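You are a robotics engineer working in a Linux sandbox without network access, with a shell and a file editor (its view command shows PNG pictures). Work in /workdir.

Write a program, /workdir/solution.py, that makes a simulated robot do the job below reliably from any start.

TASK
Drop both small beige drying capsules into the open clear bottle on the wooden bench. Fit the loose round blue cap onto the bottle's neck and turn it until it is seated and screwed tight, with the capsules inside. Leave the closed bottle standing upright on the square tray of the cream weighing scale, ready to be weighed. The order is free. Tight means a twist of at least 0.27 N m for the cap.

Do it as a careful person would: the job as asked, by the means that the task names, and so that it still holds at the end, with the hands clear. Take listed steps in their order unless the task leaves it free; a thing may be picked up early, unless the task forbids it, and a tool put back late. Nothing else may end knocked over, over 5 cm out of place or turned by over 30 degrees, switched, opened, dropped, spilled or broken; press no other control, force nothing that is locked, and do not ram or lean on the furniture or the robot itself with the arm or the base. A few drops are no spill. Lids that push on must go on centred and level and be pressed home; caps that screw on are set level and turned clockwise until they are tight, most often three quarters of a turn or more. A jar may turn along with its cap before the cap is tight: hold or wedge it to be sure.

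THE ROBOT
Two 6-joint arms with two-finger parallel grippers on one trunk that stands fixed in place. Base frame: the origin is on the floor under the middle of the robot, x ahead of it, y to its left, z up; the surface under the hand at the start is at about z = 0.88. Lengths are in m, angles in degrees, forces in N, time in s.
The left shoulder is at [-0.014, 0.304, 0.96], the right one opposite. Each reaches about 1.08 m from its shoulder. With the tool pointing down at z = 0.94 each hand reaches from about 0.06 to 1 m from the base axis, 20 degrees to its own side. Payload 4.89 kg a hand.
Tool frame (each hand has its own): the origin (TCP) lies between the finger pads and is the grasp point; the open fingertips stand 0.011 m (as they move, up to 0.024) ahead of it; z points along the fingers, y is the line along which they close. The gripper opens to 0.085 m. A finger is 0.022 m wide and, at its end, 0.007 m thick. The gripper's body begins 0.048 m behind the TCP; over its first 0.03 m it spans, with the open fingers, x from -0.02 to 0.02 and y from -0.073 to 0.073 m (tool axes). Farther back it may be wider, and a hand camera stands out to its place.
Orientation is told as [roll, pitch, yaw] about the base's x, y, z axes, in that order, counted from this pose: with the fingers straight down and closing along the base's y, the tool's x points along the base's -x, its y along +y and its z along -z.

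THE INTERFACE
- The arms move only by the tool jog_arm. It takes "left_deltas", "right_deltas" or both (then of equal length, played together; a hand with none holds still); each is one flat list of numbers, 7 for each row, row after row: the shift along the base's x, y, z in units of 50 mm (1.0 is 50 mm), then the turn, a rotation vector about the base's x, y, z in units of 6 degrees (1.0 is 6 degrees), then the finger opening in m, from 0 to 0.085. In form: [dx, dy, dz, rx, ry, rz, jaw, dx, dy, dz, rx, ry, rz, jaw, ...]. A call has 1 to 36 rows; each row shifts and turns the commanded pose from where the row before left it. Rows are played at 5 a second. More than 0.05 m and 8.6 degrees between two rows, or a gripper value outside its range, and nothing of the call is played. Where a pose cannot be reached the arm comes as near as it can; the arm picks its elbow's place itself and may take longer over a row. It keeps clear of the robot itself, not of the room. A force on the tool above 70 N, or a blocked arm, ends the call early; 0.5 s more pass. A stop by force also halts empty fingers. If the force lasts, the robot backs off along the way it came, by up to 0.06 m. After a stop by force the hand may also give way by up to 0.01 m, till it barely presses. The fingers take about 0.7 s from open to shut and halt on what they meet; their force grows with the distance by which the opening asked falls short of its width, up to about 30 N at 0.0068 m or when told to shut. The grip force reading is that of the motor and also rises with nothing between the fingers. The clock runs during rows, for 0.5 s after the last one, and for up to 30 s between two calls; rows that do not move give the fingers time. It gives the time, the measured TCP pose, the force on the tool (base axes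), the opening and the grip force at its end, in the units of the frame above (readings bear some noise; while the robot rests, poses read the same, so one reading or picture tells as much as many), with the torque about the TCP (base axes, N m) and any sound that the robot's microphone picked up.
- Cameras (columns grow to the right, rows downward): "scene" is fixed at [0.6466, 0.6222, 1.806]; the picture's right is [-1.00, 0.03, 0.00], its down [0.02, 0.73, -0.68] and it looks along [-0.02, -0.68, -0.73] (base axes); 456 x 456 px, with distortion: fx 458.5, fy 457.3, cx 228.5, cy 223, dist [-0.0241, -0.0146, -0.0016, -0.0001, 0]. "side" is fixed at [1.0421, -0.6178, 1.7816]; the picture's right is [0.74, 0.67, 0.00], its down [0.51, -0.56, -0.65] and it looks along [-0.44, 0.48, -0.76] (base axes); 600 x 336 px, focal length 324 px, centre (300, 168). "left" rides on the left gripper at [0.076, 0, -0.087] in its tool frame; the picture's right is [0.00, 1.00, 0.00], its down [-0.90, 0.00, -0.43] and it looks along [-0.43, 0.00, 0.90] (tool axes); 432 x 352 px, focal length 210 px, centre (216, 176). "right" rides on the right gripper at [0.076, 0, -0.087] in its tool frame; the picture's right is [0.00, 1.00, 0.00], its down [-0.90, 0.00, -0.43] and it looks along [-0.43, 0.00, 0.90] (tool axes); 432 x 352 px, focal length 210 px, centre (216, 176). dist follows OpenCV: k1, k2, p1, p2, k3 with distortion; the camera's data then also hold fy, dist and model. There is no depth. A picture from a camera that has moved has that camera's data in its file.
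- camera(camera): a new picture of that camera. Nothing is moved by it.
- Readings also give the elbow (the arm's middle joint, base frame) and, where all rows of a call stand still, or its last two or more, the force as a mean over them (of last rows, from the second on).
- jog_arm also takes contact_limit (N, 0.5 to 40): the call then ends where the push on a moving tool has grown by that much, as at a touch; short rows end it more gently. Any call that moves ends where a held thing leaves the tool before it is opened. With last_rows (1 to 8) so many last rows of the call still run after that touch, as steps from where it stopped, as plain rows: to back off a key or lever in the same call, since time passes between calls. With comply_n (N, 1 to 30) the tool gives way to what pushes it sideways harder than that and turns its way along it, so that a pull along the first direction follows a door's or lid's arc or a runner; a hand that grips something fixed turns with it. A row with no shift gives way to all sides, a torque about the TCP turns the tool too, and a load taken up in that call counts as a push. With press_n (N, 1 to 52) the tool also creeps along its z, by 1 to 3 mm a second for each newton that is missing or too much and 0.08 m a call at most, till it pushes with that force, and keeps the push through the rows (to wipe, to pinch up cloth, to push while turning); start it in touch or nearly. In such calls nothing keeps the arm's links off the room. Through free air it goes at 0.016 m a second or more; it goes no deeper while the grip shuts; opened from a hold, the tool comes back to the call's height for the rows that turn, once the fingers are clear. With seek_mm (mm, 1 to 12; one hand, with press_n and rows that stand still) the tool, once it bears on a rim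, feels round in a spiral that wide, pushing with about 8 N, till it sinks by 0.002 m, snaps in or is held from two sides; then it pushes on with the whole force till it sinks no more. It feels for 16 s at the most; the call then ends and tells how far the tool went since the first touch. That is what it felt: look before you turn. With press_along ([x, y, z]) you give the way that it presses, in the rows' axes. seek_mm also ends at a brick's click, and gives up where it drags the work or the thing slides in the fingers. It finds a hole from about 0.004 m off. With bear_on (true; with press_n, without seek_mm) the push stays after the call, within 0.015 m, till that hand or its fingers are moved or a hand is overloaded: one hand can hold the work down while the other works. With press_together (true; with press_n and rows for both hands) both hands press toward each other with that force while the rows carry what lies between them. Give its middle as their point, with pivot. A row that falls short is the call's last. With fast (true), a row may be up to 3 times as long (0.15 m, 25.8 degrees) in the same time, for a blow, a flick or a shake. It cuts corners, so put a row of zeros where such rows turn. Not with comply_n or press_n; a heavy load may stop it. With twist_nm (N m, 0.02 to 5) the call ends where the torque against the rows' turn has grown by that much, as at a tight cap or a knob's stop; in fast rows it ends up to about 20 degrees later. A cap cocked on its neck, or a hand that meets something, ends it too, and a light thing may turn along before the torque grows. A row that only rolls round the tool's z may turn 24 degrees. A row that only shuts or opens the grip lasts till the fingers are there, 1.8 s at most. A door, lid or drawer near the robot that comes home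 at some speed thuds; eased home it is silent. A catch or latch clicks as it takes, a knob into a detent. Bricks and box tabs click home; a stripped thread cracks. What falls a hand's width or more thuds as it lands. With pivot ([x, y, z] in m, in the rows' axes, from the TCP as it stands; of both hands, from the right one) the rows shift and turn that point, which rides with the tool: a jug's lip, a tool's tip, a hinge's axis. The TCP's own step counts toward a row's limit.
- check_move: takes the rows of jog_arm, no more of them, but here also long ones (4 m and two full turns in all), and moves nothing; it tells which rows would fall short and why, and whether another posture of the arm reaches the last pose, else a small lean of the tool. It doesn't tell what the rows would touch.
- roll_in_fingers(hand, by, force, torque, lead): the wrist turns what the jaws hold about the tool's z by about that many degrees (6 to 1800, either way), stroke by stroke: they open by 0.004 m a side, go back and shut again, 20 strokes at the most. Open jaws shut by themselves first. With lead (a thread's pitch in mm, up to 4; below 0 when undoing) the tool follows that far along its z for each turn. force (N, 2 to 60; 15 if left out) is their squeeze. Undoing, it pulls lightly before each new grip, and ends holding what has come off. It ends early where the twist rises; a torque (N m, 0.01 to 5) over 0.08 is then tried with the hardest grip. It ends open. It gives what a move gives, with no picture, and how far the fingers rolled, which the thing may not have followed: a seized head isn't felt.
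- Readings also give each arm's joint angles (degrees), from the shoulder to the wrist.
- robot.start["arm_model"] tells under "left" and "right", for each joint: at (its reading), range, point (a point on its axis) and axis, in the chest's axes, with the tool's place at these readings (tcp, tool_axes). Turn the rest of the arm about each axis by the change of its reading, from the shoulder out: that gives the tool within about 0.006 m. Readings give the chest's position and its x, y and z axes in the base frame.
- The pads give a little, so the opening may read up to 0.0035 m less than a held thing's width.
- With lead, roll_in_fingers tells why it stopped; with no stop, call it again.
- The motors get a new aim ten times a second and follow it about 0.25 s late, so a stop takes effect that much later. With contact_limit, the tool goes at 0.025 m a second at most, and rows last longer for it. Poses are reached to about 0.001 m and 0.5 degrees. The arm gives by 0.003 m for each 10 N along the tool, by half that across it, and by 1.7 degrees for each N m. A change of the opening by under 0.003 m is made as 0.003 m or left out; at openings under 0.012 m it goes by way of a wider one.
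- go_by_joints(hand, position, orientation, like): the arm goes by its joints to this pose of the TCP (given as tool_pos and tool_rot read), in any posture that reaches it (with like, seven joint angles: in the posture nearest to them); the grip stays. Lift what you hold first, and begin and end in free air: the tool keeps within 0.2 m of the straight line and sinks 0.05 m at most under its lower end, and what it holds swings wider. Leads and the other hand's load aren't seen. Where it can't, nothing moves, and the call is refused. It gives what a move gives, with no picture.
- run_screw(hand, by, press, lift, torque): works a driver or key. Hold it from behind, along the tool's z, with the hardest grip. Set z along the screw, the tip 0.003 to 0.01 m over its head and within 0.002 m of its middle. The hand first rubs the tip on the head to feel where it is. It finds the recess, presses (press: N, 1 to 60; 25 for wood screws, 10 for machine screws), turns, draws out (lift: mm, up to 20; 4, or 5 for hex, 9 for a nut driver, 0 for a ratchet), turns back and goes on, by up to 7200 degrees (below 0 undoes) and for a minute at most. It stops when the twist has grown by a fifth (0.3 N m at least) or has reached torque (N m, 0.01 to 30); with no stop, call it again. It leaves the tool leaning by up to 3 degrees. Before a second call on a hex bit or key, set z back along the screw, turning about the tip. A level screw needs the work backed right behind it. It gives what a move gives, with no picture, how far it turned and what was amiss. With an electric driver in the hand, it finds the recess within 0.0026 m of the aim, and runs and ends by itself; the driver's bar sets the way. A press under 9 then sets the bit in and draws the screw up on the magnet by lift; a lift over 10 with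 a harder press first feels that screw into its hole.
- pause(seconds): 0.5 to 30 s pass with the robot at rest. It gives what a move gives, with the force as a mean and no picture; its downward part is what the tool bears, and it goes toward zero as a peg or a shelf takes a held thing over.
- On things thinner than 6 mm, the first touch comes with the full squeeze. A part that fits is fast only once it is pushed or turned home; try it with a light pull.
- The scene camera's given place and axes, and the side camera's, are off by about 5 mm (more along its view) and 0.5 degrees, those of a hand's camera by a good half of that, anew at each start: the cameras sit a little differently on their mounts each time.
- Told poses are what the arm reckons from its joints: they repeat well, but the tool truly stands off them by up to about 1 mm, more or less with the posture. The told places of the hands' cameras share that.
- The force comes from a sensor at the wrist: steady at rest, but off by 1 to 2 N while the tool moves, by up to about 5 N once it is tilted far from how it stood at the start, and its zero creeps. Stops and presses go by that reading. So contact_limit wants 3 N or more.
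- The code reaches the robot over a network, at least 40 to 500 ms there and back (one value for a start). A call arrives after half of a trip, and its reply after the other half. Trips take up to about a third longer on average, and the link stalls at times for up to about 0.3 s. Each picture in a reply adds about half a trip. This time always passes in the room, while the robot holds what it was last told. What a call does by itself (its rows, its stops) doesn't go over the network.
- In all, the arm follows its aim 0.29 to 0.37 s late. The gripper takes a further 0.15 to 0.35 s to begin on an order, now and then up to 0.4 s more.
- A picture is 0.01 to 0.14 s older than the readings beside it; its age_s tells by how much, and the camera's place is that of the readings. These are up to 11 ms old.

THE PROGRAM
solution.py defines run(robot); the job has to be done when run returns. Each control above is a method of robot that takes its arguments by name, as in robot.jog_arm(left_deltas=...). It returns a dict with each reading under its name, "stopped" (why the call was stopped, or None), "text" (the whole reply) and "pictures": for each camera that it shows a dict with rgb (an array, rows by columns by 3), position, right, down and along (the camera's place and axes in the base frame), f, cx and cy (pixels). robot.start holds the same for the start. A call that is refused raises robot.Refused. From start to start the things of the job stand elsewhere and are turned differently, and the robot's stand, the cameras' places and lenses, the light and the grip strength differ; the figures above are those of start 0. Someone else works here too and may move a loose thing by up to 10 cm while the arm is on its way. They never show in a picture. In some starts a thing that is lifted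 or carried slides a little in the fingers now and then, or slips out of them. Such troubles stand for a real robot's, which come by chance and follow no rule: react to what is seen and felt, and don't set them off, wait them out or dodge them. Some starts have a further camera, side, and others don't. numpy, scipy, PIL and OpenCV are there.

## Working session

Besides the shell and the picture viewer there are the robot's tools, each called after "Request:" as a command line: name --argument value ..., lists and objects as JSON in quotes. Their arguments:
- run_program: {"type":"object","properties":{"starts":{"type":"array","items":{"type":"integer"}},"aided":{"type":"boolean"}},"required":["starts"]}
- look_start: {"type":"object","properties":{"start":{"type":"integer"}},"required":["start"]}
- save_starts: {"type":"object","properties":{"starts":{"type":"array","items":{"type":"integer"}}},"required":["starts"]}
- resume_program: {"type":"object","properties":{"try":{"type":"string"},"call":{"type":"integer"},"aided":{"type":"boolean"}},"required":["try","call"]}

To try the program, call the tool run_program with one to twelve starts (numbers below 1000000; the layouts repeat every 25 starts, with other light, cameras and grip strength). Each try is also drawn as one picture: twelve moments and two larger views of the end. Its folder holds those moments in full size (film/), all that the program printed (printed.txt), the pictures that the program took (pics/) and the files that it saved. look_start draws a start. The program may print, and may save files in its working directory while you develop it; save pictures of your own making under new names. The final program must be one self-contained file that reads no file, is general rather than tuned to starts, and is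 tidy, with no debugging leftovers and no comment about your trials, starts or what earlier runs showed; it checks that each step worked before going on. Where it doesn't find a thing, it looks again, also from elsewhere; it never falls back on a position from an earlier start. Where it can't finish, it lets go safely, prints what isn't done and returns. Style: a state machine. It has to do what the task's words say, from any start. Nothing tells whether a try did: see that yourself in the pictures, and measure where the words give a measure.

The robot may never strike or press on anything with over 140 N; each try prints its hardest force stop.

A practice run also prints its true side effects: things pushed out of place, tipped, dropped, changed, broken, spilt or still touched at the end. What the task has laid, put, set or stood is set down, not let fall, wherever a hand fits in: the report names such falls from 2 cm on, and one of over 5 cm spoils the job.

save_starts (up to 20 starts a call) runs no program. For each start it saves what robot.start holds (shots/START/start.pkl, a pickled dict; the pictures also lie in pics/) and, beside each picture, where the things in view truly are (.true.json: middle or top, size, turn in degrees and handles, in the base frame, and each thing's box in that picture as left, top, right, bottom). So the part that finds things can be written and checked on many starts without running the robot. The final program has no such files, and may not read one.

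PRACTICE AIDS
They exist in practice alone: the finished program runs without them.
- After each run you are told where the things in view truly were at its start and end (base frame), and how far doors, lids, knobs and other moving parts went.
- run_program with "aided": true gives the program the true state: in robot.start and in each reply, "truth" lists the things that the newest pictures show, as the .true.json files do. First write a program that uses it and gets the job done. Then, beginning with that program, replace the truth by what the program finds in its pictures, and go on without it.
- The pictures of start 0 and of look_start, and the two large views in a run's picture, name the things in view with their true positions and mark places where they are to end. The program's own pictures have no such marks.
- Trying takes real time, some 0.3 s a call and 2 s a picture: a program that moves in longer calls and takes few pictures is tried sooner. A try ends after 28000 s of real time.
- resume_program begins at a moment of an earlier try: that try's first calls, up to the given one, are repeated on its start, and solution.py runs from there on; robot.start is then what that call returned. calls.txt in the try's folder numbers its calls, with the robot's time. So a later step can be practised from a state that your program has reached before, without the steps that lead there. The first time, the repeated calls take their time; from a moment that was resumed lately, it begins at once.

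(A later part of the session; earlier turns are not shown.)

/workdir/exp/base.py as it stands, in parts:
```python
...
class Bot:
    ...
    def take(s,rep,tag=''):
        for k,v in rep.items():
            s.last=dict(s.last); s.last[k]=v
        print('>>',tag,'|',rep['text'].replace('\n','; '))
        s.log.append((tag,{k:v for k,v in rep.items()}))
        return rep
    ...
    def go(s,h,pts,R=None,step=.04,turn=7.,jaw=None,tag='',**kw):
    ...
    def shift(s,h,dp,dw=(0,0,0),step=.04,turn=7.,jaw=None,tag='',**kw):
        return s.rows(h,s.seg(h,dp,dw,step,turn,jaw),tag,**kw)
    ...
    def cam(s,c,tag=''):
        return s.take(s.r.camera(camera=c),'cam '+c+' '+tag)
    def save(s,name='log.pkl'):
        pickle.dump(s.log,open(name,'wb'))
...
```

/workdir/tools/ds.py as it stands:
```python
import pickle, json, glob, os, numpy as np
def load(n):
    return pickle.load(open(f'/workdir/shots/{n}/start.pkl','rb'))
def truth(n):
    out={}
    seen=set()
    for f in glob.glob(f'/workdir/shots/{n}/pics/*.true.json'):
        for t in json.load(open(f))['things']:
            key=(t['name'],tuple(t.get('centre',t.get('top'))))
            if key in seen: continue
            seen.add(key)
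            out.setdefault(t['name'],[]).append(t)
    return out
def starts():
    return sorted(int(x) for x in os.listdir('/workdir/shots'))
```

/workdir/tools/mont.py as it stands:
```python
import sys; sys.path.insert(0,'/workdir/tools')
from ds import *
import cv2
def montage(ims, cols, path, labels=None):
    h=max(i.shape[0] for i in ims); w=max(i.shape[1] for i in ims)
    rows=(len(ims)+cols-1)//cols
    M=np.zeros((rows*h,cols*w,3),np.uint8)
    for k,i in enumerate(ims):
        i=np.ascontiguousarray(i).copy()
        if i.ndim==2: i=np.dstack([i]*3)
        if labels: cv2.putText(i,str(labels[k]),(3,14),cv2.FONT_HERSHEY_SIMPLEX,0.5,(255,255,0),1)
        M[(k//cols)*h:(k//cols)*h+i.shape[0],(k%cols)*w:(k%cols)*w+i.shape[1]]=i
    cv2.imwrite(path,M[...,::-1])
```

Request:
run_program --starts '[0]' --aided true

```text
start 0: the program ran to its end; ended at 58 s after 56 calls; force stops 0; side effects: sample bottle is still touched; sample bottle/cap is still touched; picture: runs/003_start0/film.png
truly, at the start (base frame, m): desiccant capsule middle [0.354, -0.311, 0.895], turned -127.0 degrees; sample bottle middle [0.499, -0.111, 0.948], turned 69.0 degrees; desiccant capsule middle [0.411, -0.173, 0.895], turned -68.0 degrees; counting scale dish top [0.97, -0.17, 0.975], turned -90.0 degrees; cap middle [0.358, 0.19, 0.893], turned -90.0 degrees; ground spacer middle [0.528, 0.2, 0.886], turned -78.0 degrees; hex bolt middle [0.618, -0.307, 0.887], turned -91.0 degrees; hex bolt middle [0.58, -0.174, 0.887], turned -89.0 degrees; sanding block middle [0.448, 0.31, 0.895], turned -10.0 degrees; large nut middle [0.592, -0.097, 0.888], turned -96.0 degrees; hex bolt middle [0.669, -0.307, 0.887], turned -96.0 degrees; battery pack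 middle [0.68, -0.43, 0.909], turned -90.0 degrees; hex bolt middle [0.703, -0.174, 0.887], turned -83.0 degrees; large nut middle [0.683, -0.05, 0.888], turned -96.0 degrees
truly, at the end (base frame, m): sample bottle middle [0.499, -0.111, 0.948], turned 69.0 degrees; counting scale dish top [0.97, -0.17, 0.975], turned -90.0 degrees; cap middle [0.499, -0.11, 1.048], turned -90.0 degrees; large nut middle [0.592, -0.097, 0.888], turned -96.0 degrees; hex bolt middle [0.58, -0.174, 0.887], turned -89.0 degrees; large nut middle [0.682, -0.096, 0.888], turned -97.0 degrees; large nut middle [0.683, -0.05, 0.888], turned -96.0 degrees; hex bolt middle [0.703, -0.174, 0.887], turned -83.0 degrees; hex bolt middle [0.618, -0.307, 0.887], turned -91.0 degrees; large nut middle [0.729, -0.051, 0.888], turned -86.0 degrees; hex bolt middle [0.669, -0.307, 0.887], turned -96.0 degrees; ground spacer middle [0.528, 0.2, 0.886], turned -78.0 degrees; counting scale zero button middle [0.805, -0.195, 0.93], slid to -0.0 (shut 0.0, open 0.004); counting scale piece dial middle [0.798, -0.258, 0.922], turned to 0.0 degrees (shut 0.0, open 180.0); battery pack middle [0.68, -0.43, 0.909], turned -90.0 degrees; counting scale switch middle [0.87, -0.312, 0.922], turned to -0.0 degrees (shut 0.0, open 90.0)
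truly, parts that move: fitting bench third drawer slides from 0 (shut) to 370 (open) mm: 0 at the start, 0 to 0 on the way, 0 at the end; counting scale zero button slides from 0 (shut) to 4 (open) mm: -0 at the start, -0 to -0 on the way, -0 at the end; fitting bench second drawer slides from 0 (shut) to 370 (open) mm: 0 at the start, 0 to 0 on the way, 0 at the end; counting scale piece dial turns from 0 (shut) to 180 (open) degrees: 0 at the start, 0 to 0 on the way, 0 at the end; counting scale switch turns from 0 (shut) to 90 (open) degrees: -0 at the start, -0 to -0 on the way, -0 at the end
e: [-0.2, 0.4, -0.3]; left_mean force: [-0.12, 0.38, -0.02]; left_torque: [-0.08, -0.02, 0.01]; left_grip_width: 0.0468; left_gripper_force: 29.4; left_joint angles: [16.9, -8.5, 0.0, 134.9, 126.4, 90.0, 16.8]; left_elbow: [-0.0021, 0.4309, 1.38]; right_tool_pos: [0.4998, -0.1107, 0.9391]; right_tool_rot: [-0.2, 78.1, -145.2]; right_contact_force: [-2.5, 1.5, 0.0]; right_mean force: [-2.57, 1.43, -0.16]; right_torque: [-0.02, -0.19, -0.36]; right_grip_width: 0.0691; right_gripper_force: 29.4; right_joint angles: [8.8, 4.9, 0.0, 134.4, 36.1, -64.5, -5.8]; right_elbow: [0.0952, -0.4069, 1.3831]; left joints allow a turn about the tool's z of: [190.0, -150.0]; chest position: [-0.0, -0.0, 0.9599]; chest axes: [[1.0, 0.0, 0.0], [0.0, 1.0, 0.0], [0.0, 0.0, 1.0]]
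>> cam left  | taken
>> look | time_s: 55.8; left_tool_pos: [0.4985, -0.0623, 1.0801]; left_tool_rot: [0.0, 0.1, -0.1]; left_contact_force: [-0.5, 0.4, -0.5]; left_torque: [-0.08, -0.05, 0.01]; left_grip_width: 0.0468; left_gripper_force: 29.4; left_joint angles: [35.8, 20.4, 0.0, 74.9, 95.2, 90.0, 35.8]; left_elbow: [0.1759, 0.3281, 1.3579]; right_tool_pos: [0.4998, -0.1107, 0.9391]; right_tool_rot: [-0.3, 78.1, -145.4]; right_contact_force: [-3.1, 2.6, 0.2]; right_torque: [-0.02, -0.2, -0.34]; right_grip_width: 0.0691; right_gripper_force: 30.1; right_joint angles: [8.8, 4.9, 0.0, 134.3, 36.1, -64.5, -5.7]; right_elbow: [0.0951, -0.408, 1.3832]; left joints allow a turn about the tool's z of: [210.0, -140.0]; chest position: [-0.0, -0.0, 0.9599]; chest axes: [[1.0, -0.0001, 0.0], [0.0001, 1.0, 0.0], [0.0, 0.0, 1.0]]
>> cam left  | taken
>> over | time_s: 57.1; left_tool_pos: [0.4996, -0.1102, 1.0601]; left_tool_rot: [0.0, 0.0, 0.0]; left_contact_force: [0.2, 0.2, -0.9]; left_torque: [-0.04, 0.05, 0.0]; left_grip_width: 0.0468; left_gripper_force: 30.0; left_joint angles: [39.1, 25.9, 0.0, 69.9, 95.8, 90.0, 39.1]; left_elbow: [0.2, 0.297, 1.342]; right_tool_pos: [0.4998, -0.1106, 0.9391]; right_tool_rot: [-0.3, 78.1, -145.3]; right_contact_force: [-2.7, 2.5, -0.1]; right_torque: [-0.03, -0.19, -0.38]; right_grip_width: 0.0691; right_gripper_force: 30.2; right_joint angles: [8.8, 4.9, 0.0, 134.4, 36.1, -64.5, -5.7]; right_elbow: [0.0949, -0.4069, 1.383]; left joints allow a turn about the tool's z of: [210.0, -130.0]; chest position: [-0.0, -0.0, 0.9599]; chest axes: [[1.0, 0.0, 0.0], [0.0, 1.0, 0.0], [0.0, 0.0, 1.0]]
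>> cam left  | taken
>> cam right  | taken
>> cam side  | taken
>> cam scene  | taken
```

```bash
cd /workdir; ls runs/003_start0 runs/003_start0/pics | head -100; head -c 9000 runs/003_start0/printed.txt; cat runs/003_start0/calls.txt | cut -c1-150 | head -20
```

```text
runs/003_start0:
calls.txt
film
film.png
log.pkl
pics
printed.txt
solution.py

runs/003_start0/pics:
000_left.json
000_left.png
000_right.json
000_right.png
000_scene.json
000_scene.png
000_side.json
000_side.png
003_right.json
003_right.png
006_right.json
006_right.png
008_right.json
008_right.png
010_right.json
010_right.png
013_right.json
013_right.png
015_right.json
015_right.png
017_right.json
017_right.png
018_side.json
018_side.png
020_right.json
020_right.png
023_right.json
023_right.png
025_right.json
025_right.png
029_right.json
029_right.png
031_right.json
031_right.png
036_right.json
036_right.png
040_right.json
040_right.png
041_side.json
041_side.png
043_right.json
043_right.png
044_side.json
044_side.png
047_right.json
047_right.png
048_side.json
048_side.png
050_right.json
050_right.png
052_left.json
052_left.png
055_left.json
055_left.png
057_left.json
057_left.png
060_left.json
060_left.png
062_left.json
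062_left.png
063_right.json
063_right.png
064_side.json
064_side.png
065_scene.json
065_scene.png
['stopped', 'text', 'time_s', 'left_tool_pos', 'left_tool_rot', 'left_contact_force', 'left_torque', 'left_grip_width', 'left_gripper_force', 'left_joint angles', 'left_elbow', 'right_tool_pos', 'right_tool_rot', 'right_contact_force', 'right_torque', 'right_grip_width', 'right_gripper_force', 'right_joint angles', 'right_elbow', 'chest position', 'chest axes', 'truth', 'pictures', 'arm_model']
[{'name': 'desiccant capsule', 'centre': [0.354, -0.311, 0.895], 'size': [0.02, 0.02, 0.03], 'yaw': -127.0, 'tilt': 0, 'foot_top_z': [0.88, 0.91]}, {'name': 'sample bottle', 'centre': [0.499, -0.111, 0.948], 'size': [0.07, 0.07, 0.136], 'yaw': 69.0, 'tilt': 0, 'foot_top_z': [0.88, 1.016]}, {'name': 'desiccant capsule', 'centre': [0.411, -0.173, 0.895], 'size': [0.02, 0.02, 0.03], 'yaw': -68.0, 'tilt': 0, 'foot_top_z': [0.88, 0.91]}, {'name': 'counting scale dish', 'top': [0.97, -0.17, 0.975], 'size': [0.17, 0.17], 'yaw': -90.0}, {'name': 'cap', 'centre': [0.358, 0.19, 0.893], 'size': [0.047, 0
['Refused', 'start']
>> left away | time_s: 1.7; left_tool_pos: [0.3602, 0.2497, 1.1998]; left_tool_rot: [-0.2, 0.0, 0.0]; left_contact_force: [-0.2, -0.9, -0.3]; left_torque: [0.12, -0.02, 0.0]; left_grip_width: 0.0852; left_gripper_force: 0.1; left_joint angles: [6.5, -22.7, 0.0, 99.5, 76.8, 89.8, 6.5]; left_elbow: [-0.1041, 0.432, 1.3522]; right_tool_pos: [0.4866, -0.2784, 1.2518]; right_tool_rot: [0.0, 0.0, 0.0]; right_contact_force: [0.0, -0.1, 0.3]; right_torque: [-0.02, -0.01, -0.02]; right_grip_width: 0.0852; right_gripper_force: 0.1; right_joint angles: [1.0, -6.4, 0.0, 79.9, 73.5, 90.0, 1.0]; right_elbow: [0.013, -0.4141, 1.3821]; left joints allow a turn about the tool's z of: [180.0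, -160.0]; chest position: [-0.0, -0.0, 0.9599]; chest axes: [[1.0, 0.0001, 0.0], [-0.0001, 1.0, 0.0], [0.0, 0.0, 1.0]]
>> above | time_s: 3.6; left_tool_pos: [0.3601, 0.2498, 1.1997]; left_tool_rot: [0.0, 0.0, 0.0]; left_contact_force: [0.0, -0.3, -0.3]; left_torque: [0.04, -0.01, -0.01]; left_grip_width: 0.0852; left_gripper_force: 0.1; left_joint angles: [6.7, -22.7, 0.0, 99.5, 76.8, 90.0, 6.7]; left_elbow: [-0.1031, 0.4319, 1.352]; right_tool_pos: [0.3532, -0.3113, 1.0547]; right_tool_rot: [0.1, -0.1, 0.0]; right_contact_force: [0.1, -0.6, 0.2]; right_torque: [0.06, 0.01, 0.0]; right_grip_width: 0.0852; right_gripper_force: 0.1; right_joint angles: [-5.1, -29.3, 0.0, 124.3, 95.0, 89.9, -5.1]; right_elbow: [-0.1469, -0.3949, 1.331]; right joints allow a turn about the tool's z of: [180.0, -170.0]; chest position: [-0.0001, -0.0, 0.9599]; chest axes: [[1.0, -0.0001, 0.0001], [0.0001, 1.0, 0.0], [-0.0001, 0.0, 1.0]]
real 2.3318371772766113 ['stopped', 'text', 'time_s', 'left_tool_pos', 'left_tool_rot', 'left_contact_force', 'left_torque', 'left_grip_width', 'left_gripper_force', 'left_joint angles', 'left_elbow', 'right_tool_pos', 'right_tool_rot', 'right_contact_force', 'right_torque', 'right_grip_width', 'right_gripper_force', 'right_joint angles', 'right_elbow', "right joints allow a turn about the tool's z of", 'chest position', 'chest axes', 'truth', 'pictures'] []
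>> cam right  | taken
>> near | time_s: 5.1; left_tool_pos: [0.3601, 0.2498, 1.1997]; left_tool_rot: [0.0, 0.0, 0.0]; left_contact_force: [0.3, -0.3, -0.1]; left_torque: [0.04, 0.03, -0.01]; left_grip_width: 0.0852; left_gripper_force: 0.0; left_joint angles: [6.7, -22.7, 0.0, 99.5, 76.8, 90.0, 6.7]; left_elbow: [-0.1039, 0.4317, 1.3521]; right_tool_pos: [0.3543, -0.3109, 0.9552]; right_tool_rot: [0.0, 0.1, 0.0]; right_contact_force: [0.0, -0.6, 0.4]; right_torque: [0.06, -0.03, 0.0]; right_grip_width: 0.0499; right_gripper_force: 0.1; right_joint angles: [-5.0, -24.9, 0.0, 137.1, 112.1, 90.0, -5.0]; right_elbow: [-0.1182, -0.3979, 1.345]; right joints allow a turn about the tool's z of: [180.0, -170.0]; chest position: [-0.0, -0.0, 0.9599]; chest axes: [[1.0, 0.0, 0.0], [0.0, 1.0, 0.0], [0.0, 0.0, 1.0]]
>> cam right  | taken
>> at | time_s: 6.5; left_tool_pos: [0.3601, 0.2498, 1.1997]; left_tool_rot: [0.0, 0.0, 0.0]; left_contact_force: [0.4, -0.3, -0.3]; left_torque: [0.02, 0.05, -0.01]; left_grip_width: 0.0852; left_gripper_force: 0.0; left_joint angles: [6.7, -22.7, 0.0, 99.5, 76.8, 90.0, 6.7]; left_elbow: [-0.1039, 0.4317, 1.3521]; right_tool_pos: [0.3543, -0.3111, 0.9066]; right_tool_rot: [0.0, 0.1, 0.0]; right_contact_force: [0.0, -0.8, 0.4]; right_torque: [0.09, 0.0, 0.02]; right_grip_width: 0.0499; right_gripper_force: 0.1; right_joint angles: [-5.0, -20.2, 0.0, 142.6, 122.3, 90.0, -5.0]; right_elbow: [-0.0859, -0.4, 1.3589]; right joints allow a turn about the tool's z of: [180.0, -170.0]; chest position: [-0.0, -0.0, 0.9599]; chest axes: [[1.0, 0.0, 0.0], [0.0, 1.0, 0.0], [0.0, 0.0, 1.0]]
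>> cam right  | taken
>> grip | time_s: 8.8; left_tool_pos: [0.3601, 0.2498, 1.1997]; left_tool_rot: [0.0, 0.0, 0.0]; left_contact_force: [0.2, -0.5, -0.4]; left_mean force: [0.2, -0.28, -0.16]; left_torque: [0.06, 0.02, -0.01]; left_grip_width: 0.0852; left_gripper_force: 0.2; left_joint angles: [6.7, -22.7, 0.0, 99.5, 76.8, 90.0, 6.7]; left_elbow: [-0.103, 0.4319, 1.3521]; right_tool_pos: [0.3543, -0.3111, 0.9067]; right_tool_rot: [0.0, 0.0, 0.0]; right_contact_force: [0.1, -0.7, 0.4]; right_mean force: [0.05, -0.68, 0.46]; right_torque: [0.08, 0.02, 0.03]; right_grip_width: 0.0196; right_gripper_force: 30.1; right_joint angles: [-5.0, -20.3, 0.0, 142.6, 122.3, 90.0, -5.0]; right_elbow: [-0.0859, -0.4, 1.3589]; right joints allow a turn about the tool's z of: [180.0, -170.0]; chest position: [-0.0, -0.0, 0.9599]; chest axes: [[1.0, 0.0, 0.0], [0.0, 1.0, 0.0], [0.0, 0.0, 1.0]]
>> cam right  | taken
>> look | time_s: 11.9; left_tool_pos: [0.3601, 0.2499, 1.1998]; left_tool_rot: [0.0, 0.0, 0.0]; left_contact_force: [-0.4, 0.0, -0.6]; left_torque: [-0.03, -0.03, 0.02]; left_grip_width: 0.0852; left_gripper_force: 0.0; left_joint angles: [6.7, -22.7, 0.0, 99.5, 76.8, 90.0, 6.7]; left_elbow: [-0.1039, 0.4322, 1.3518]; right_tool_pos: [0.4689, -0.1103, 1.0804]; right_tool_rot: [0.0, 0.0, 0.0]; right_contact_force: [-0.2, -0.8, 0.3]; right_torque: [0.1, -0.04, 0.01]; right_grip_width: 0.0196; right_gripper_force: 29.8; right_joint angles: [22.0, 1.1, 0.0, 98.1, 99.1, 90.0, 21.9]; right_elbow: [0.065, -0.4099, 1.3849]; right joints allow a turn about the tool's z of: [150.0, -190.0]; chest position: [-0.0, -0.0, 0.9599]; chest axes: [[1.0, 0.0001, 0.0], [-0.0001, 1.0, 0.0], [0.0, 0.0, 1.0]]
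>> cam right  | taken
>> over | time_s: 13.1; left_tool_pos: [0.3603, 0.2498, 1.1997]; left_tool_rot: [0.0, 0.0, 0.0]; left_contact_force: [-0.4, 0.4, -0.4]; left_torque: [-0.08, -0.05, -0.01]; left_grip_width: 0.0852; left_gripper_force: 0.1; left_joint angles: [6.7, -22.7, 0.0, 99.5, 76.8, 90.0, 6.7]; left_elbow: [-0.1031, 0.4318, 1.3521]; right_tool_pos: [0.4992, -0.1115, 1.0597]; right_tool_rot: [0.0, 0.0, 0.0]; right_contact_force: [-0.2, -0.7, 0.3]; right_torque: [0.09, -0.03, -0.01]; right_grip_width: 0.0196; right_gripper_force: 29.6; right_joint angles: [20.6, 4.9, 0.0, 97.1, 102.0, 90.0, 20.6]; right_elbow: [0.0919, -0.401, 1.3829]; right joints allow a turn about the tool's z of: [150.0, -190.0]; chest position: [-0.0, -0.0, 0.9599]; chest axes: [[1.0, 0.0, 0.0], [0.0, 1.0, 0.0], [0.0, 0.0, 1.0]]
>> cam right  | taken
>> down | time_s: 14.7; left_tool_pos: [0.3601, 0.2498, 1.1997]; left_tool_rot: [0.0, 0.0, 0.0]; left_contact_force: [-0.4, 0.6, -0.2]; left_torque: [-0.09, -0.04, -0.02]; left_grip_width: 0.0852; left_gripper_force: 0.0; left_joint angles: [6.7, -22.7, 0.0, 99.5, 76.8, 90.0, 6.7]; left_elbow: [-0.1031, 0.4318, 1.3521]; right_tool_pos: [0.4995, -0.1104, 1.0432]; right_tool_rot: [0.0, 0.0, 0.0]; right_contact_force: [-0.1, -0.2, 0.3]; right_torque: [0.03, -0.03, 0.01]; right_grip_width: 0.0196; right_gripper_force: 29.8; right_joint angles: [20.7, 5.5, 0.0, 98.9, 104.4, 90.0, 20.7]; right_elbow: [0.0961, -0.399, 1.383]; right joints allow a turn about the tool's z of: [150.0, -190.0]; chest position: [-0.0, -0.0, 0.9599]; chest axes: [[1.0, 0.0, 0.0], [0.0, 1.0, 0.0], [0.0, 0.0, 1.0]]
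>> cam right  | taken
>> cam side  | taken
>> grip | time_s: 16.3; left_tool_pos: [0.3601, 0.2498, 1.1997]; left_tool_rot: [0.0, 0.0, 0.0]; left_contact_force: [-0.6, 0.5, -0.3]; left_mean force: [-0.51, 0.51, -0.3]; left_torque: [-0.09, -0.07, -0.01]; left_grip_width: 0.0852; left_gripper_force: 0.1; left_joint angles: [6.7, -22.7, 0.0, 99.5, 76.8, 90.0, 6.7]; left_elbow: [-0.1031, 0.4318, 1.3521]; right_tool_pos: [0.4995, -0.1104, 1.0433]; right_tool_rot: [0.0, 0.0, 0.0]; right_contact_force: [-0.1, -0.4, 0.3]; right_mean force: [-0.04, -0.39, 0.38]; right_torque: [0.05, -0.01, 0.01]; right_grip_width: 0.0352; right_gripper_force: 0.0; right_joint angles: [20.7, 5.5, 0.0, 98.9, 104.4, 90.0, 20.7]; right_elbow: [0.0961, -0.399, 1.383]; right joints allow a turn about the tool's z of: [150.0, -190.0]; chest position: [-0.0, -0.0, 0.9599]; chest axes: [[1.0, 0.0, 0.0], [0.0, 1.0, 0.0], [0.0, 0.0, 1.0]]; heard: thud
1 1.7 s jog_arm
2 3.6 s jog_arm
3 3.7 s camera
4 5.1 s jog_arm
5 5.2 s camera
6 6.5 s jog_arm
7 6.6 s camera
8 8.8 s jog_arm
9 8.9 s camera
10 11.9 s jog_arm
11 12.0 s camera
12 13.1 s jog_arm
13 13.2 s camera
14 14.7 s jog_arm
15 14.7 s camera
16 14.9 s camera
17 16.3 s jog_arm
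18 16.4 s camera
19 17.5 s jog_arm
20 17.6 s camera
```

View /workdir/runs/003_start0/film.png

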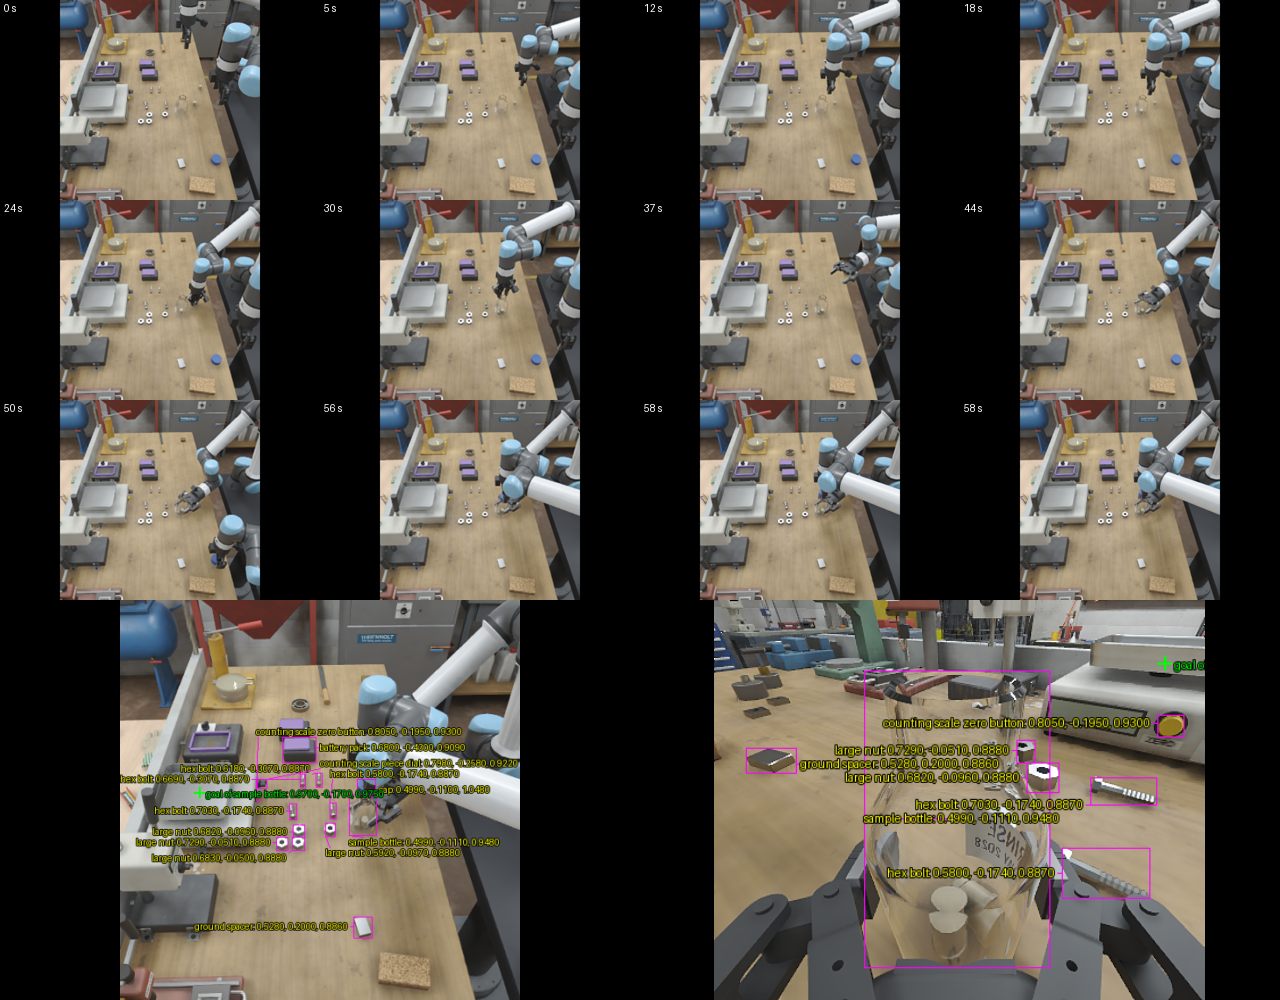

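```bash
cd /workdir; cat > tools/showlog.py <<'E'
import pickle,sys
log=pickle.load(open(sys.argv[1]+'/log.pkl','rb'))
hs=sys.argv[2].split(',') if len(sys.argv)>2 else ['left','right']
for i,(tag,r) in enumerate(log):
    if 'left_tool_pos' not in r or tag.startswith('cam'): continue
    extra=[l for l in r['text'].split('\n') if not l.startswith(('left_','right_','chest','time_s')) and 'joints allow' not in l]
    print(i+1,tag,'t',r['time_s'],'|'.join(f" {h[0]} {r[h+'_tool_pos']} {r[h+'_tool_rot']} F{r[h+'_contact_force']} T{r[h+'_torque']} w{r[h+'_grip_width']} g{r[h+'_gripper_force']}" for h in hs).replace(', ',' '),'STOP '+r['stopped'] if r['stopped'] else '',extra if extra else '')
E
cat > tools/pics.py <<'E'
import sys,glob; sys.path.insert(0,'/workdir/tools')
from mont import *
d=sys.argv[1]; pat=sys.argv[2] if len(sys.argv)>2 else '*'
fs=sorted(glob.glob(f'{d}/pics/{pat}.png'))
a=int(sys.argv[3]) if len(sys.argv)>3 else 0; b=int(sys.argv[4]) if len(sys.argv)>4 else 999
fs=[f for f in fs if a<=int(os.path.basename(f)[:3])<=b]
montage([cv2.imread(f)[...,::-1] for f in fs],4,sys.argv[5] if len(sys.argv)>5 else '/workdir/view/a.png',[os.path.basename(f)[:-4] for f in fs])
E
python3 tools/showlog.py runs/003_start0 right | tail -22; python3 tools/pics.py runs/003_start0 '*right' 1 99;  python3 tools/pics.py runs/003_start0 '*' 47 99 view/b.png; python3 -c "
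import pickle
l=pickle.load(open('runs/003_start0/log.pkl','rb')); print({k:v for k,v in l[2][1].items() if k not in('pictures','truth')})"
```

```text
10 look t 11.9  r [0.4689 -0.1103 1.0804] [0.0 0.0 0.0] F[-0.2 -0.8 0.3] T[0.1 -0.04 0.01] w0.0196 g29.8  
12 over t 13.1  r [0.4992 -0.1115 1.0597] [0.0 0.0 0.0] F[-0.2 -0.7 0.3] T[0.09 -0.03 -0.01] w0.0196 g29.6  
14 down t 14.7  r [0.4995 -0.1104 1.0432] [0.0 0.0 0.0] F[-0.1 -0.2 0.3] T[0.03 -0.03 0.01] w0.0196 g29.8  
17 grip t 16.3  r [0.4995 -0.1104 1.0433] [0.0 0.0 0.0] F[-0.1 -0.4 0.3] T[0.05 -0.01 0.01] w0.0352 g0.0  ['heard: thud']
19 look t 17.5  r [0.4678 -0.1118 1.0798] [0.0 -0.1 0.0] F[-0.1 -0.3 0.1] T[0.05 -0.02 -0.03] w0.0352 g0.1  
21 above2 t 20.2  r [0.4117 -0.1728 1.0801] [0.2 0.1 -60.0] F[0.3 -0.2 0.2] T[-0.02 0.04 0.01] w0.0404 g0.0  
23 at t 22.2  r [0.4107 -0.1724 0.9067] [0.1 0.0 -59.9] F[-0.1 -0.5 0.6] T[0.1 -0.01 0.02] w0.0404 g0.1  
24 grip t 24.4  r [0.4109 -0.1724 0.9067] [0.1 0.0 -59.9] F[0.0 -0.5 0.3] T[0.08 0.0 0.03] w0.0196 g29.9  
26 look t 27.0  r [0.499 -0.1107 1.0596] [0.1 0.0 -59.9] F[-0.4 -0.9 0.0] T[0.09 -0.06 0.0] w0.0196 g29.8  
28 down t 28.5  r [0.4989 -0.1106 1.0439] [0.1 0.0 -59.9] F[0.1 -0.4 0.7] T[0.04 0.01 0.01] w0.0196 g29.8  
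29 grip t 29.8  r [0.4989 -0.1117 1.0438] [0.1 0.0 -59.9] F[-0.1 -0.3 0.5] T[0.03 -0.02 0.01] w0.0352 g0.1  ['heard: thud']
30 look t 30.9  r [0.499 -0.1105 1.1] [0.2 0.0 -59.9] F[0.1 -0.7 0.1] T[0.11 0.04 -0.02] w0.0352 g0.1  
32 back t 33.6  r [0.4504 -0.3501 1.1994] [-0.1 0.3 0.1] F[-0.2 -0.3 0.3] T[0.03 -0.03 0.0] w0.0852 g0.0  
33 flip t 37.2  r [0.4191 -0.1669 1.1108] [-0.2 78.0 -144.9] F[-2.6 2.0 -0.4] T[-0.01 -0.2 -0.41] w0.0852 g0.1  
36 pre t 39.0  r [0.4182 -0.1681 0.9614] [-0.1 78.2 -145.1] F[-2.4 1.9 -0.2] T[-0.04 -0.18 -0.38] w0.0852 g0.1  
39 in t 44.1  r [0.4999 -0.1106 0.939] [-0.2 78.1 -145.3] F[-2.4 1.7 -0.2] T[-0.02 -0.21 -0.37] w0.0852 g0.1  
42 grip t 46.6  r [0.4999 -0.1107 0.9391] [-0.2 78.1 -145.2] F[-2.7 1.5 -0.1] T[-0.02 -0.21 -0.36] w0.0691 g29.7  
44 over cap t 48.6  r [0.4999 -0.1107 0.9391] [-0.2 78.1 -145.3] F[-2.6 2.0 0.0] T[0.0 -0.22 -0.33] w0.0691 g28.9  
46 at cap t 50.1  r [0.4998 -0.1107 0.9391] [-0.2 78.1 -145.3] F[-2.9 1.7 0.2] T[-0.03 -0.21 -0.38] w0.0691 g29.8  
48 grip t 52.4  r [0.4998 -0.1107 0.9391] [-0.2 78.1 -145.2] F[-2.5 1.5 0.0] T[-0.02 -0.19 -0.36] w0.0691 g29.4  
50 look t 55.8  r [0.4998 -0.1107 0.9391] [-0.3 78.1 -145.4] F[-3.1 2.6 0.2] T[-0.02 -0.2 -0.34] w0.0691 g30.1  
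52 over t 57.1  r [0.4998 -0.1106 0.9391] [-0.3 78.1 -145.3] F[-2.7 2.5 -0.1] T[-0.03 -0.19 -0.38] w0.0691 g30.2  
{'stopped': None, 'text': 'taken', 'taken': ''}
```

View /workdir/view/a.png

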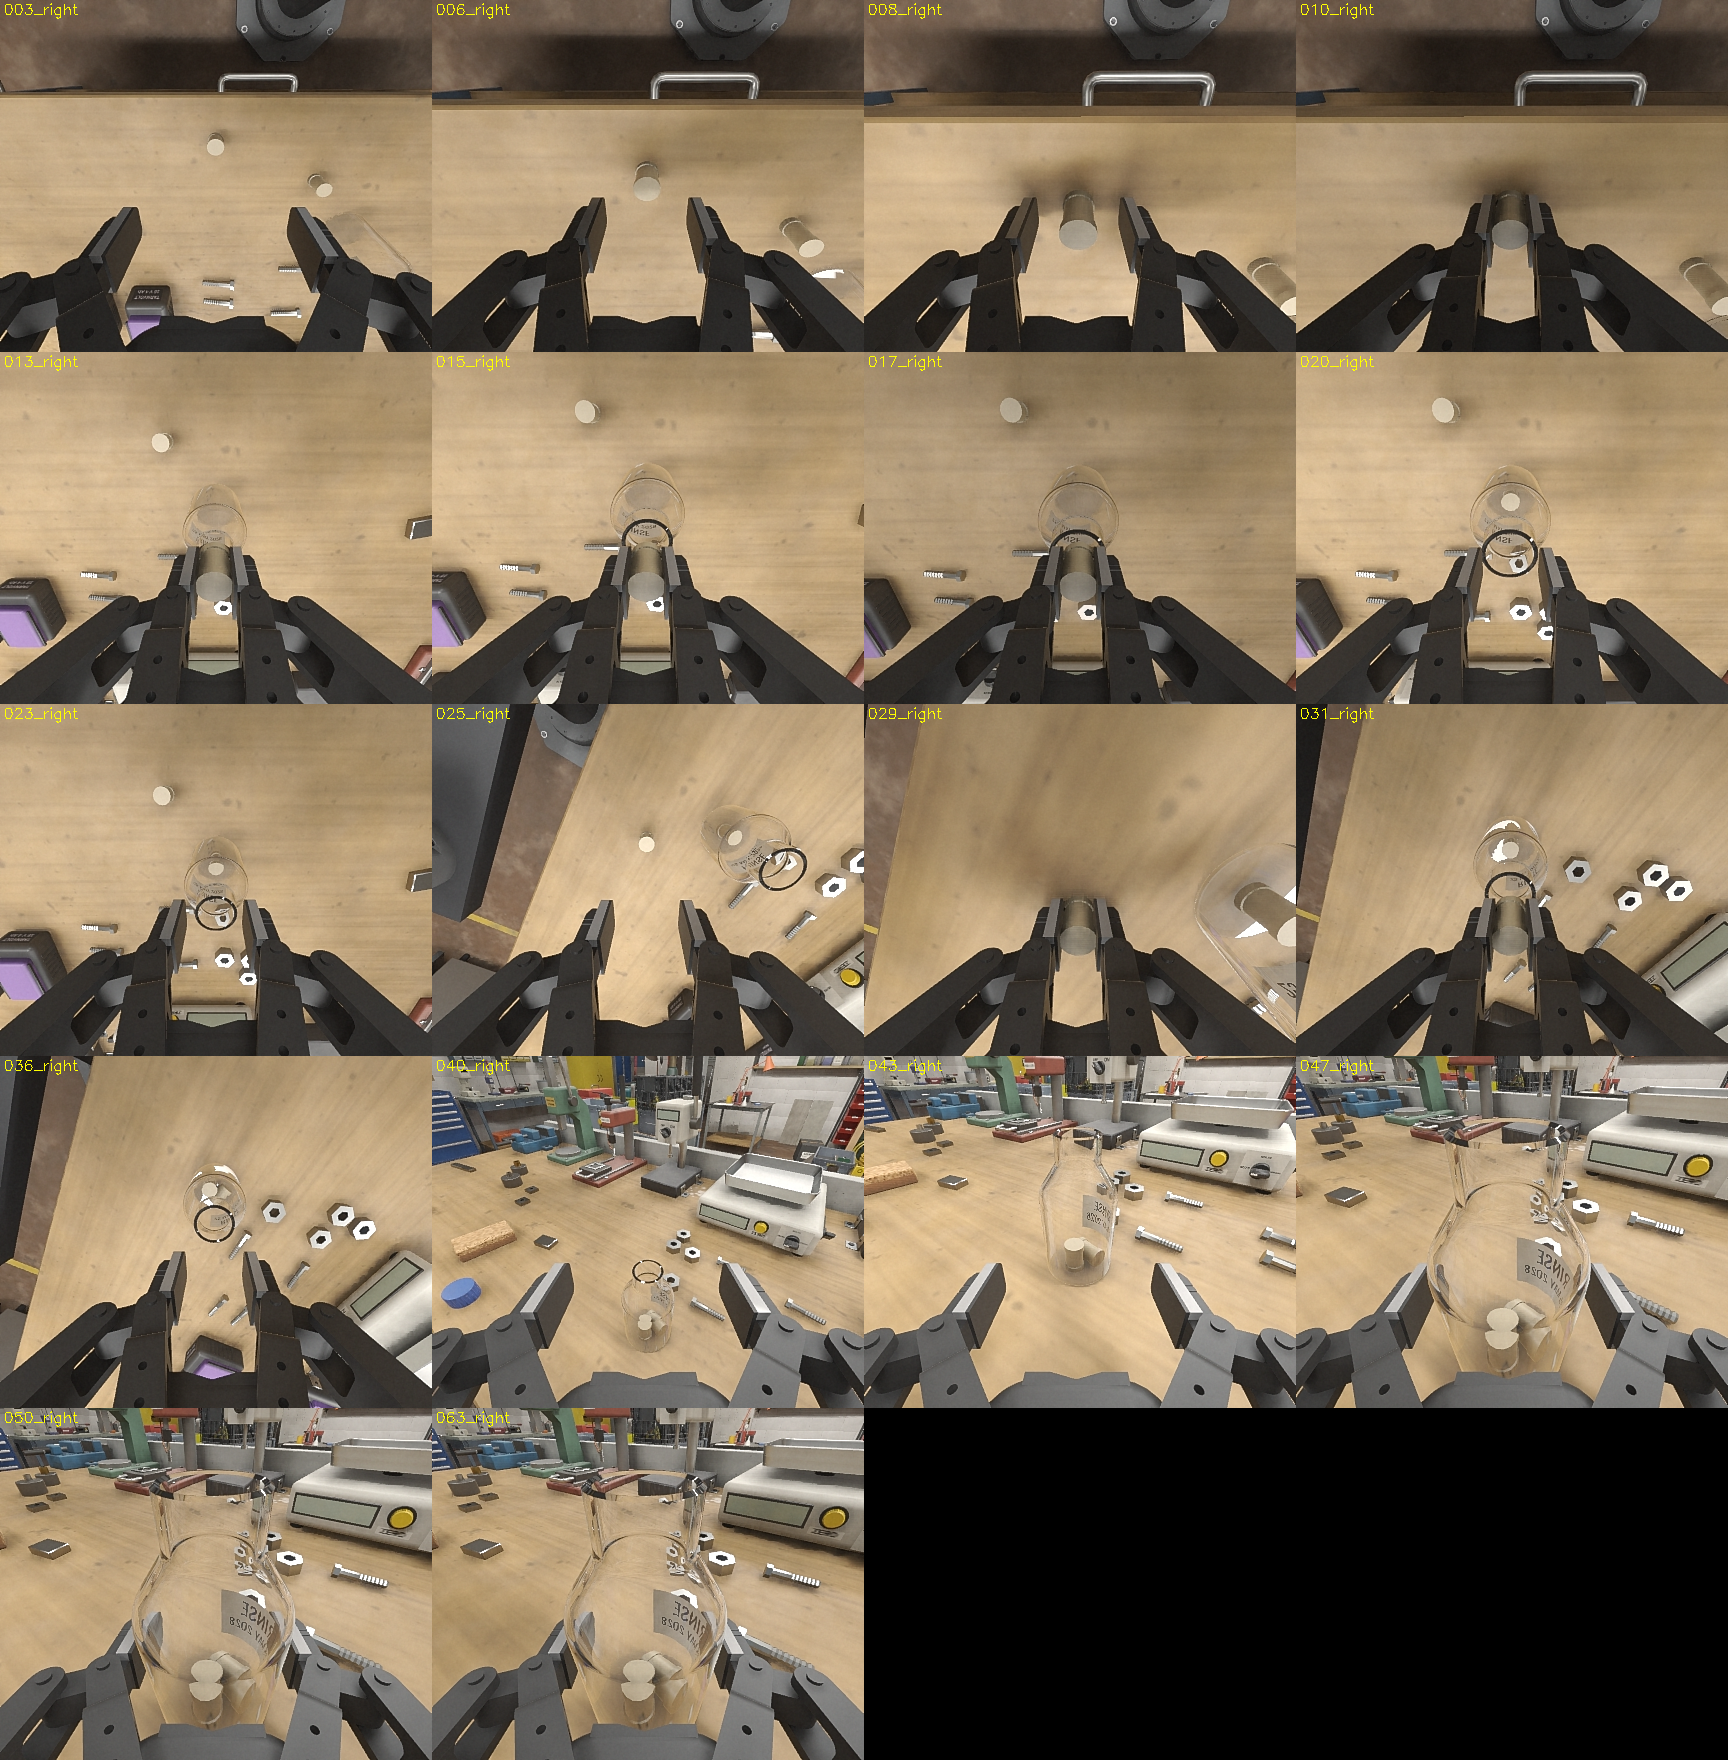

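View /workdir/view/b.png

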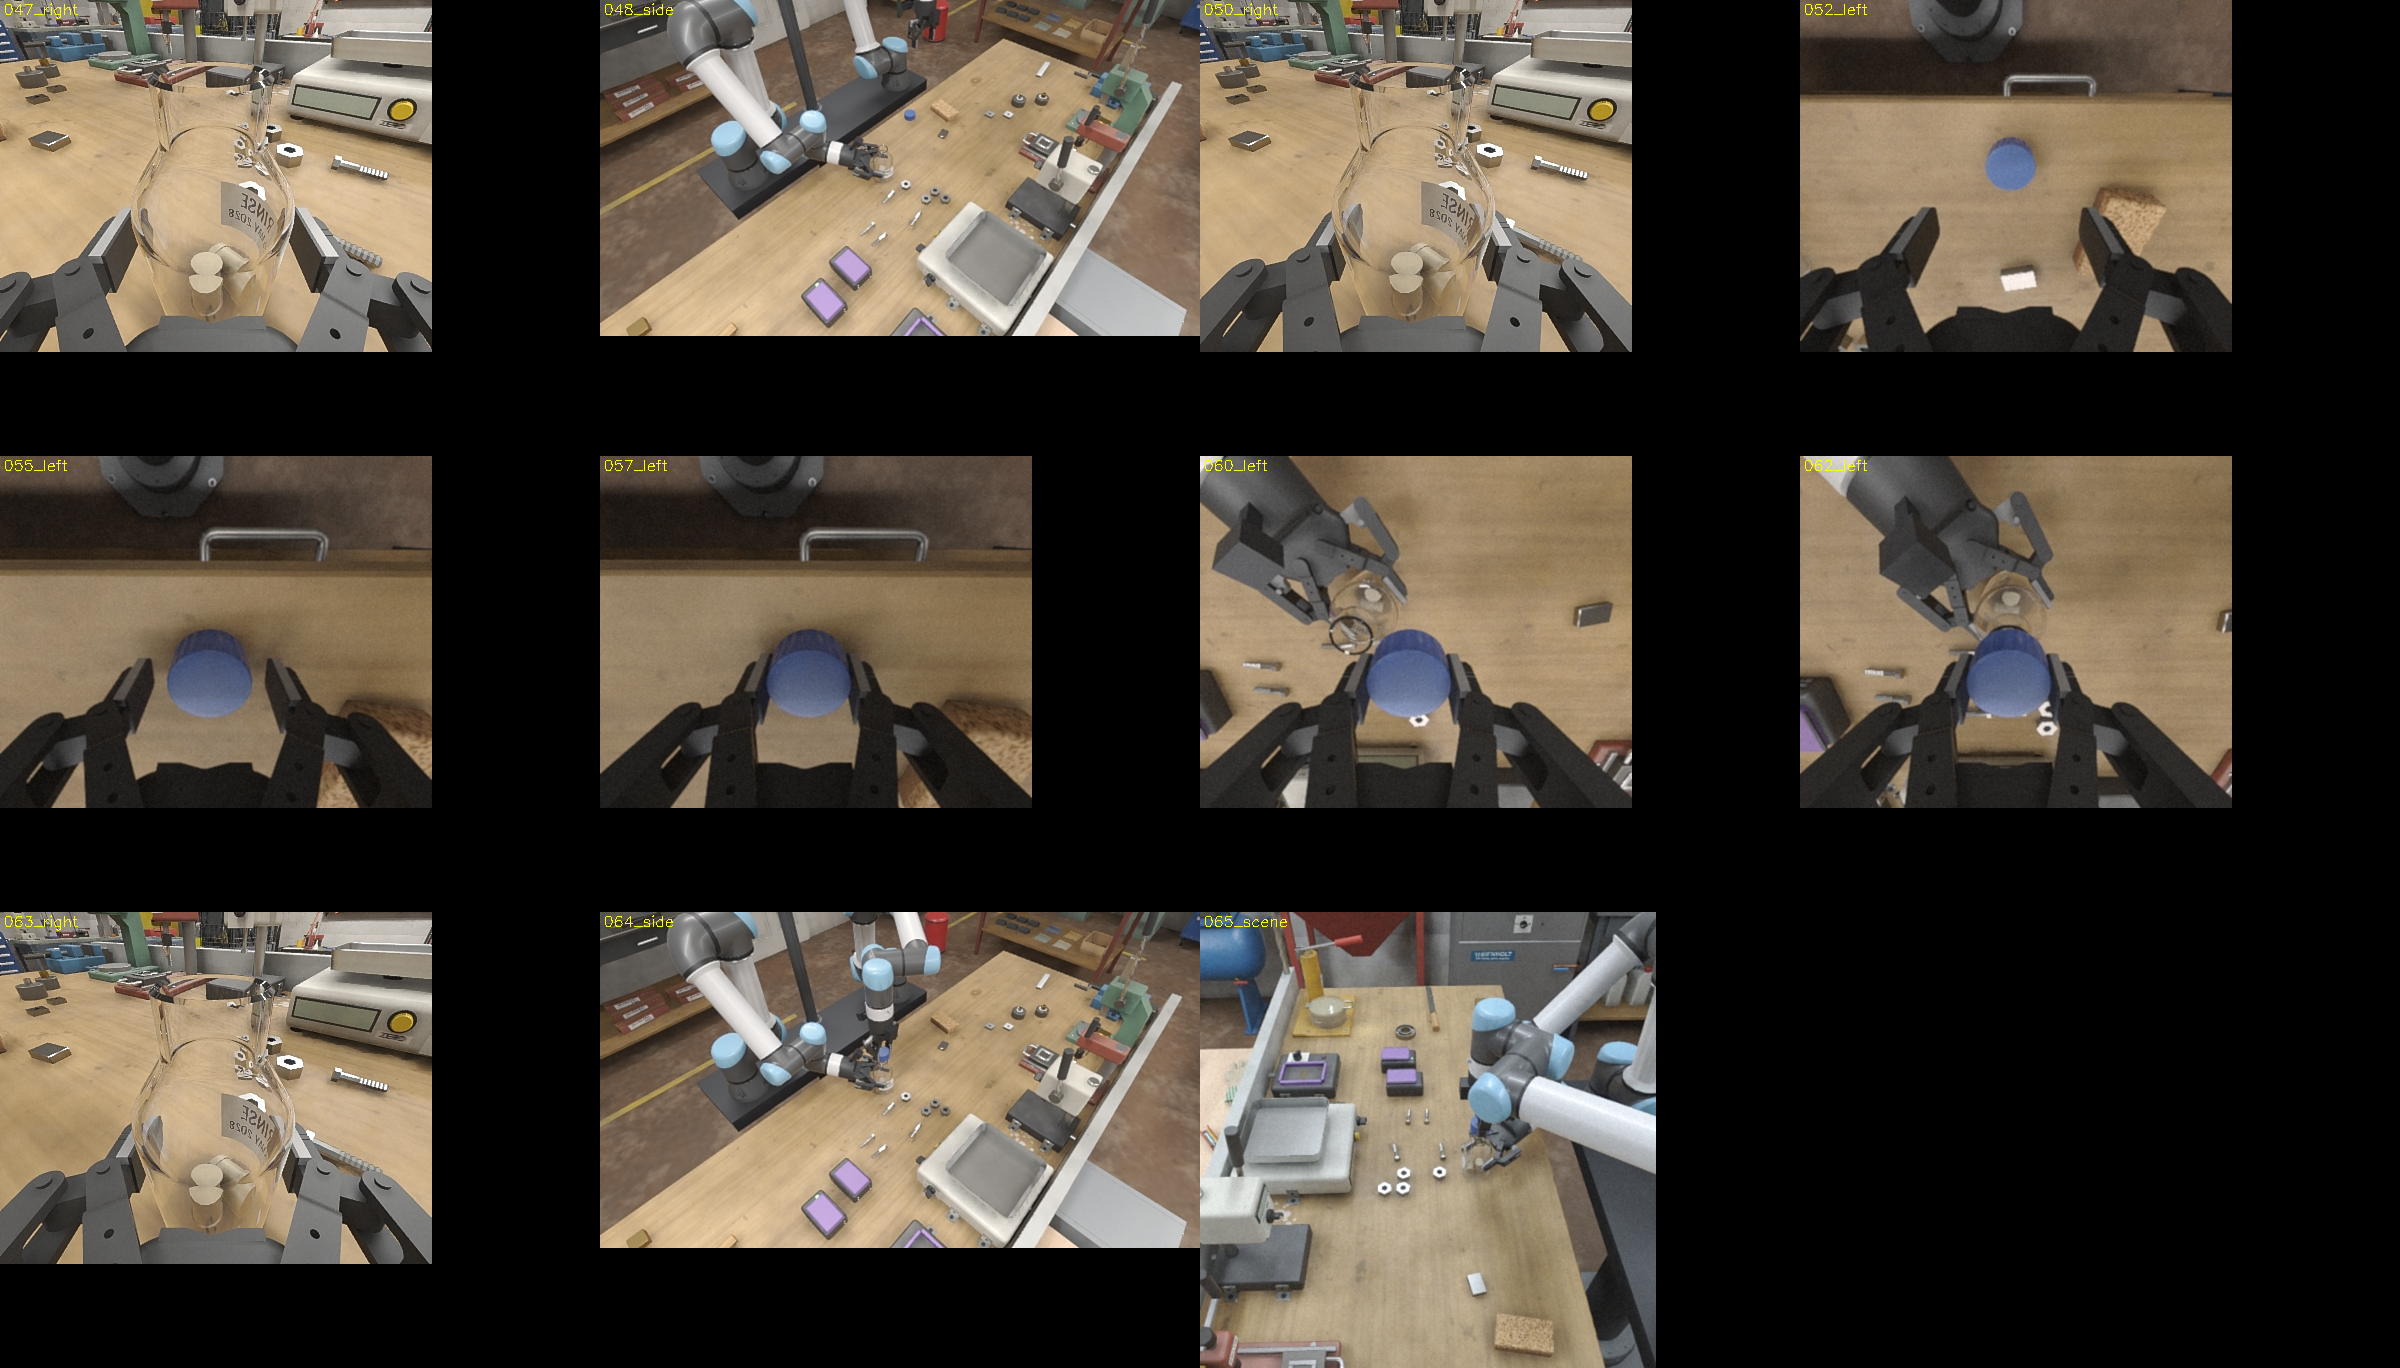

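```bash
cd /workdir; sed -i "s/print('>>',tag,'|',rep\['text'\].replace('\\\\n','; '))/pass/" exp/base.py; grep -n "pass" exp/base.py; cat > exp/e2.py <<'E'
def run(robot):
    b=Bot(robot); b.jaw={'left':0.,'right':0.}
    try:
        main(b,robot)
    finally:
        b.save()
def tr(b):
    r=b.cam('right')
    print([ (t['name'],t.get('centre'),t.get('yaw'),t.get('tilt'),t.get('foot_top_z')) for t in r['truth'] if t['name'] in('cap','sample bottle','desiccant capsule')])
def main(b,robot):
    b.shift('left',[0,0,0.001],tag='z')
    b.shift('left',[0,0,0],[0,0,110],tag='preturn')
    b.go('left',[0.499,-0.111,1.035],tag='over'); tr(b)
    b.shift('left',[0,0,-0.04],step=.002,contact_limit=5,tag='down'); tr(b)
    b.take(robot.pause(seconds=0.5),'pause')
    for i in range(14):
        r=b.shift('left',[0,0,0],[0,0,-22],turn=6,press_n=6,twist_nm=0.3,tag='turn')
        if i%3==0: tr(b)
        if r['stopped']: break
    tr(b); b.cam('left'); b.cam('side')
E
cat exp/base.py exp/e2.py > solution.py
```

```text
42:        pass
```

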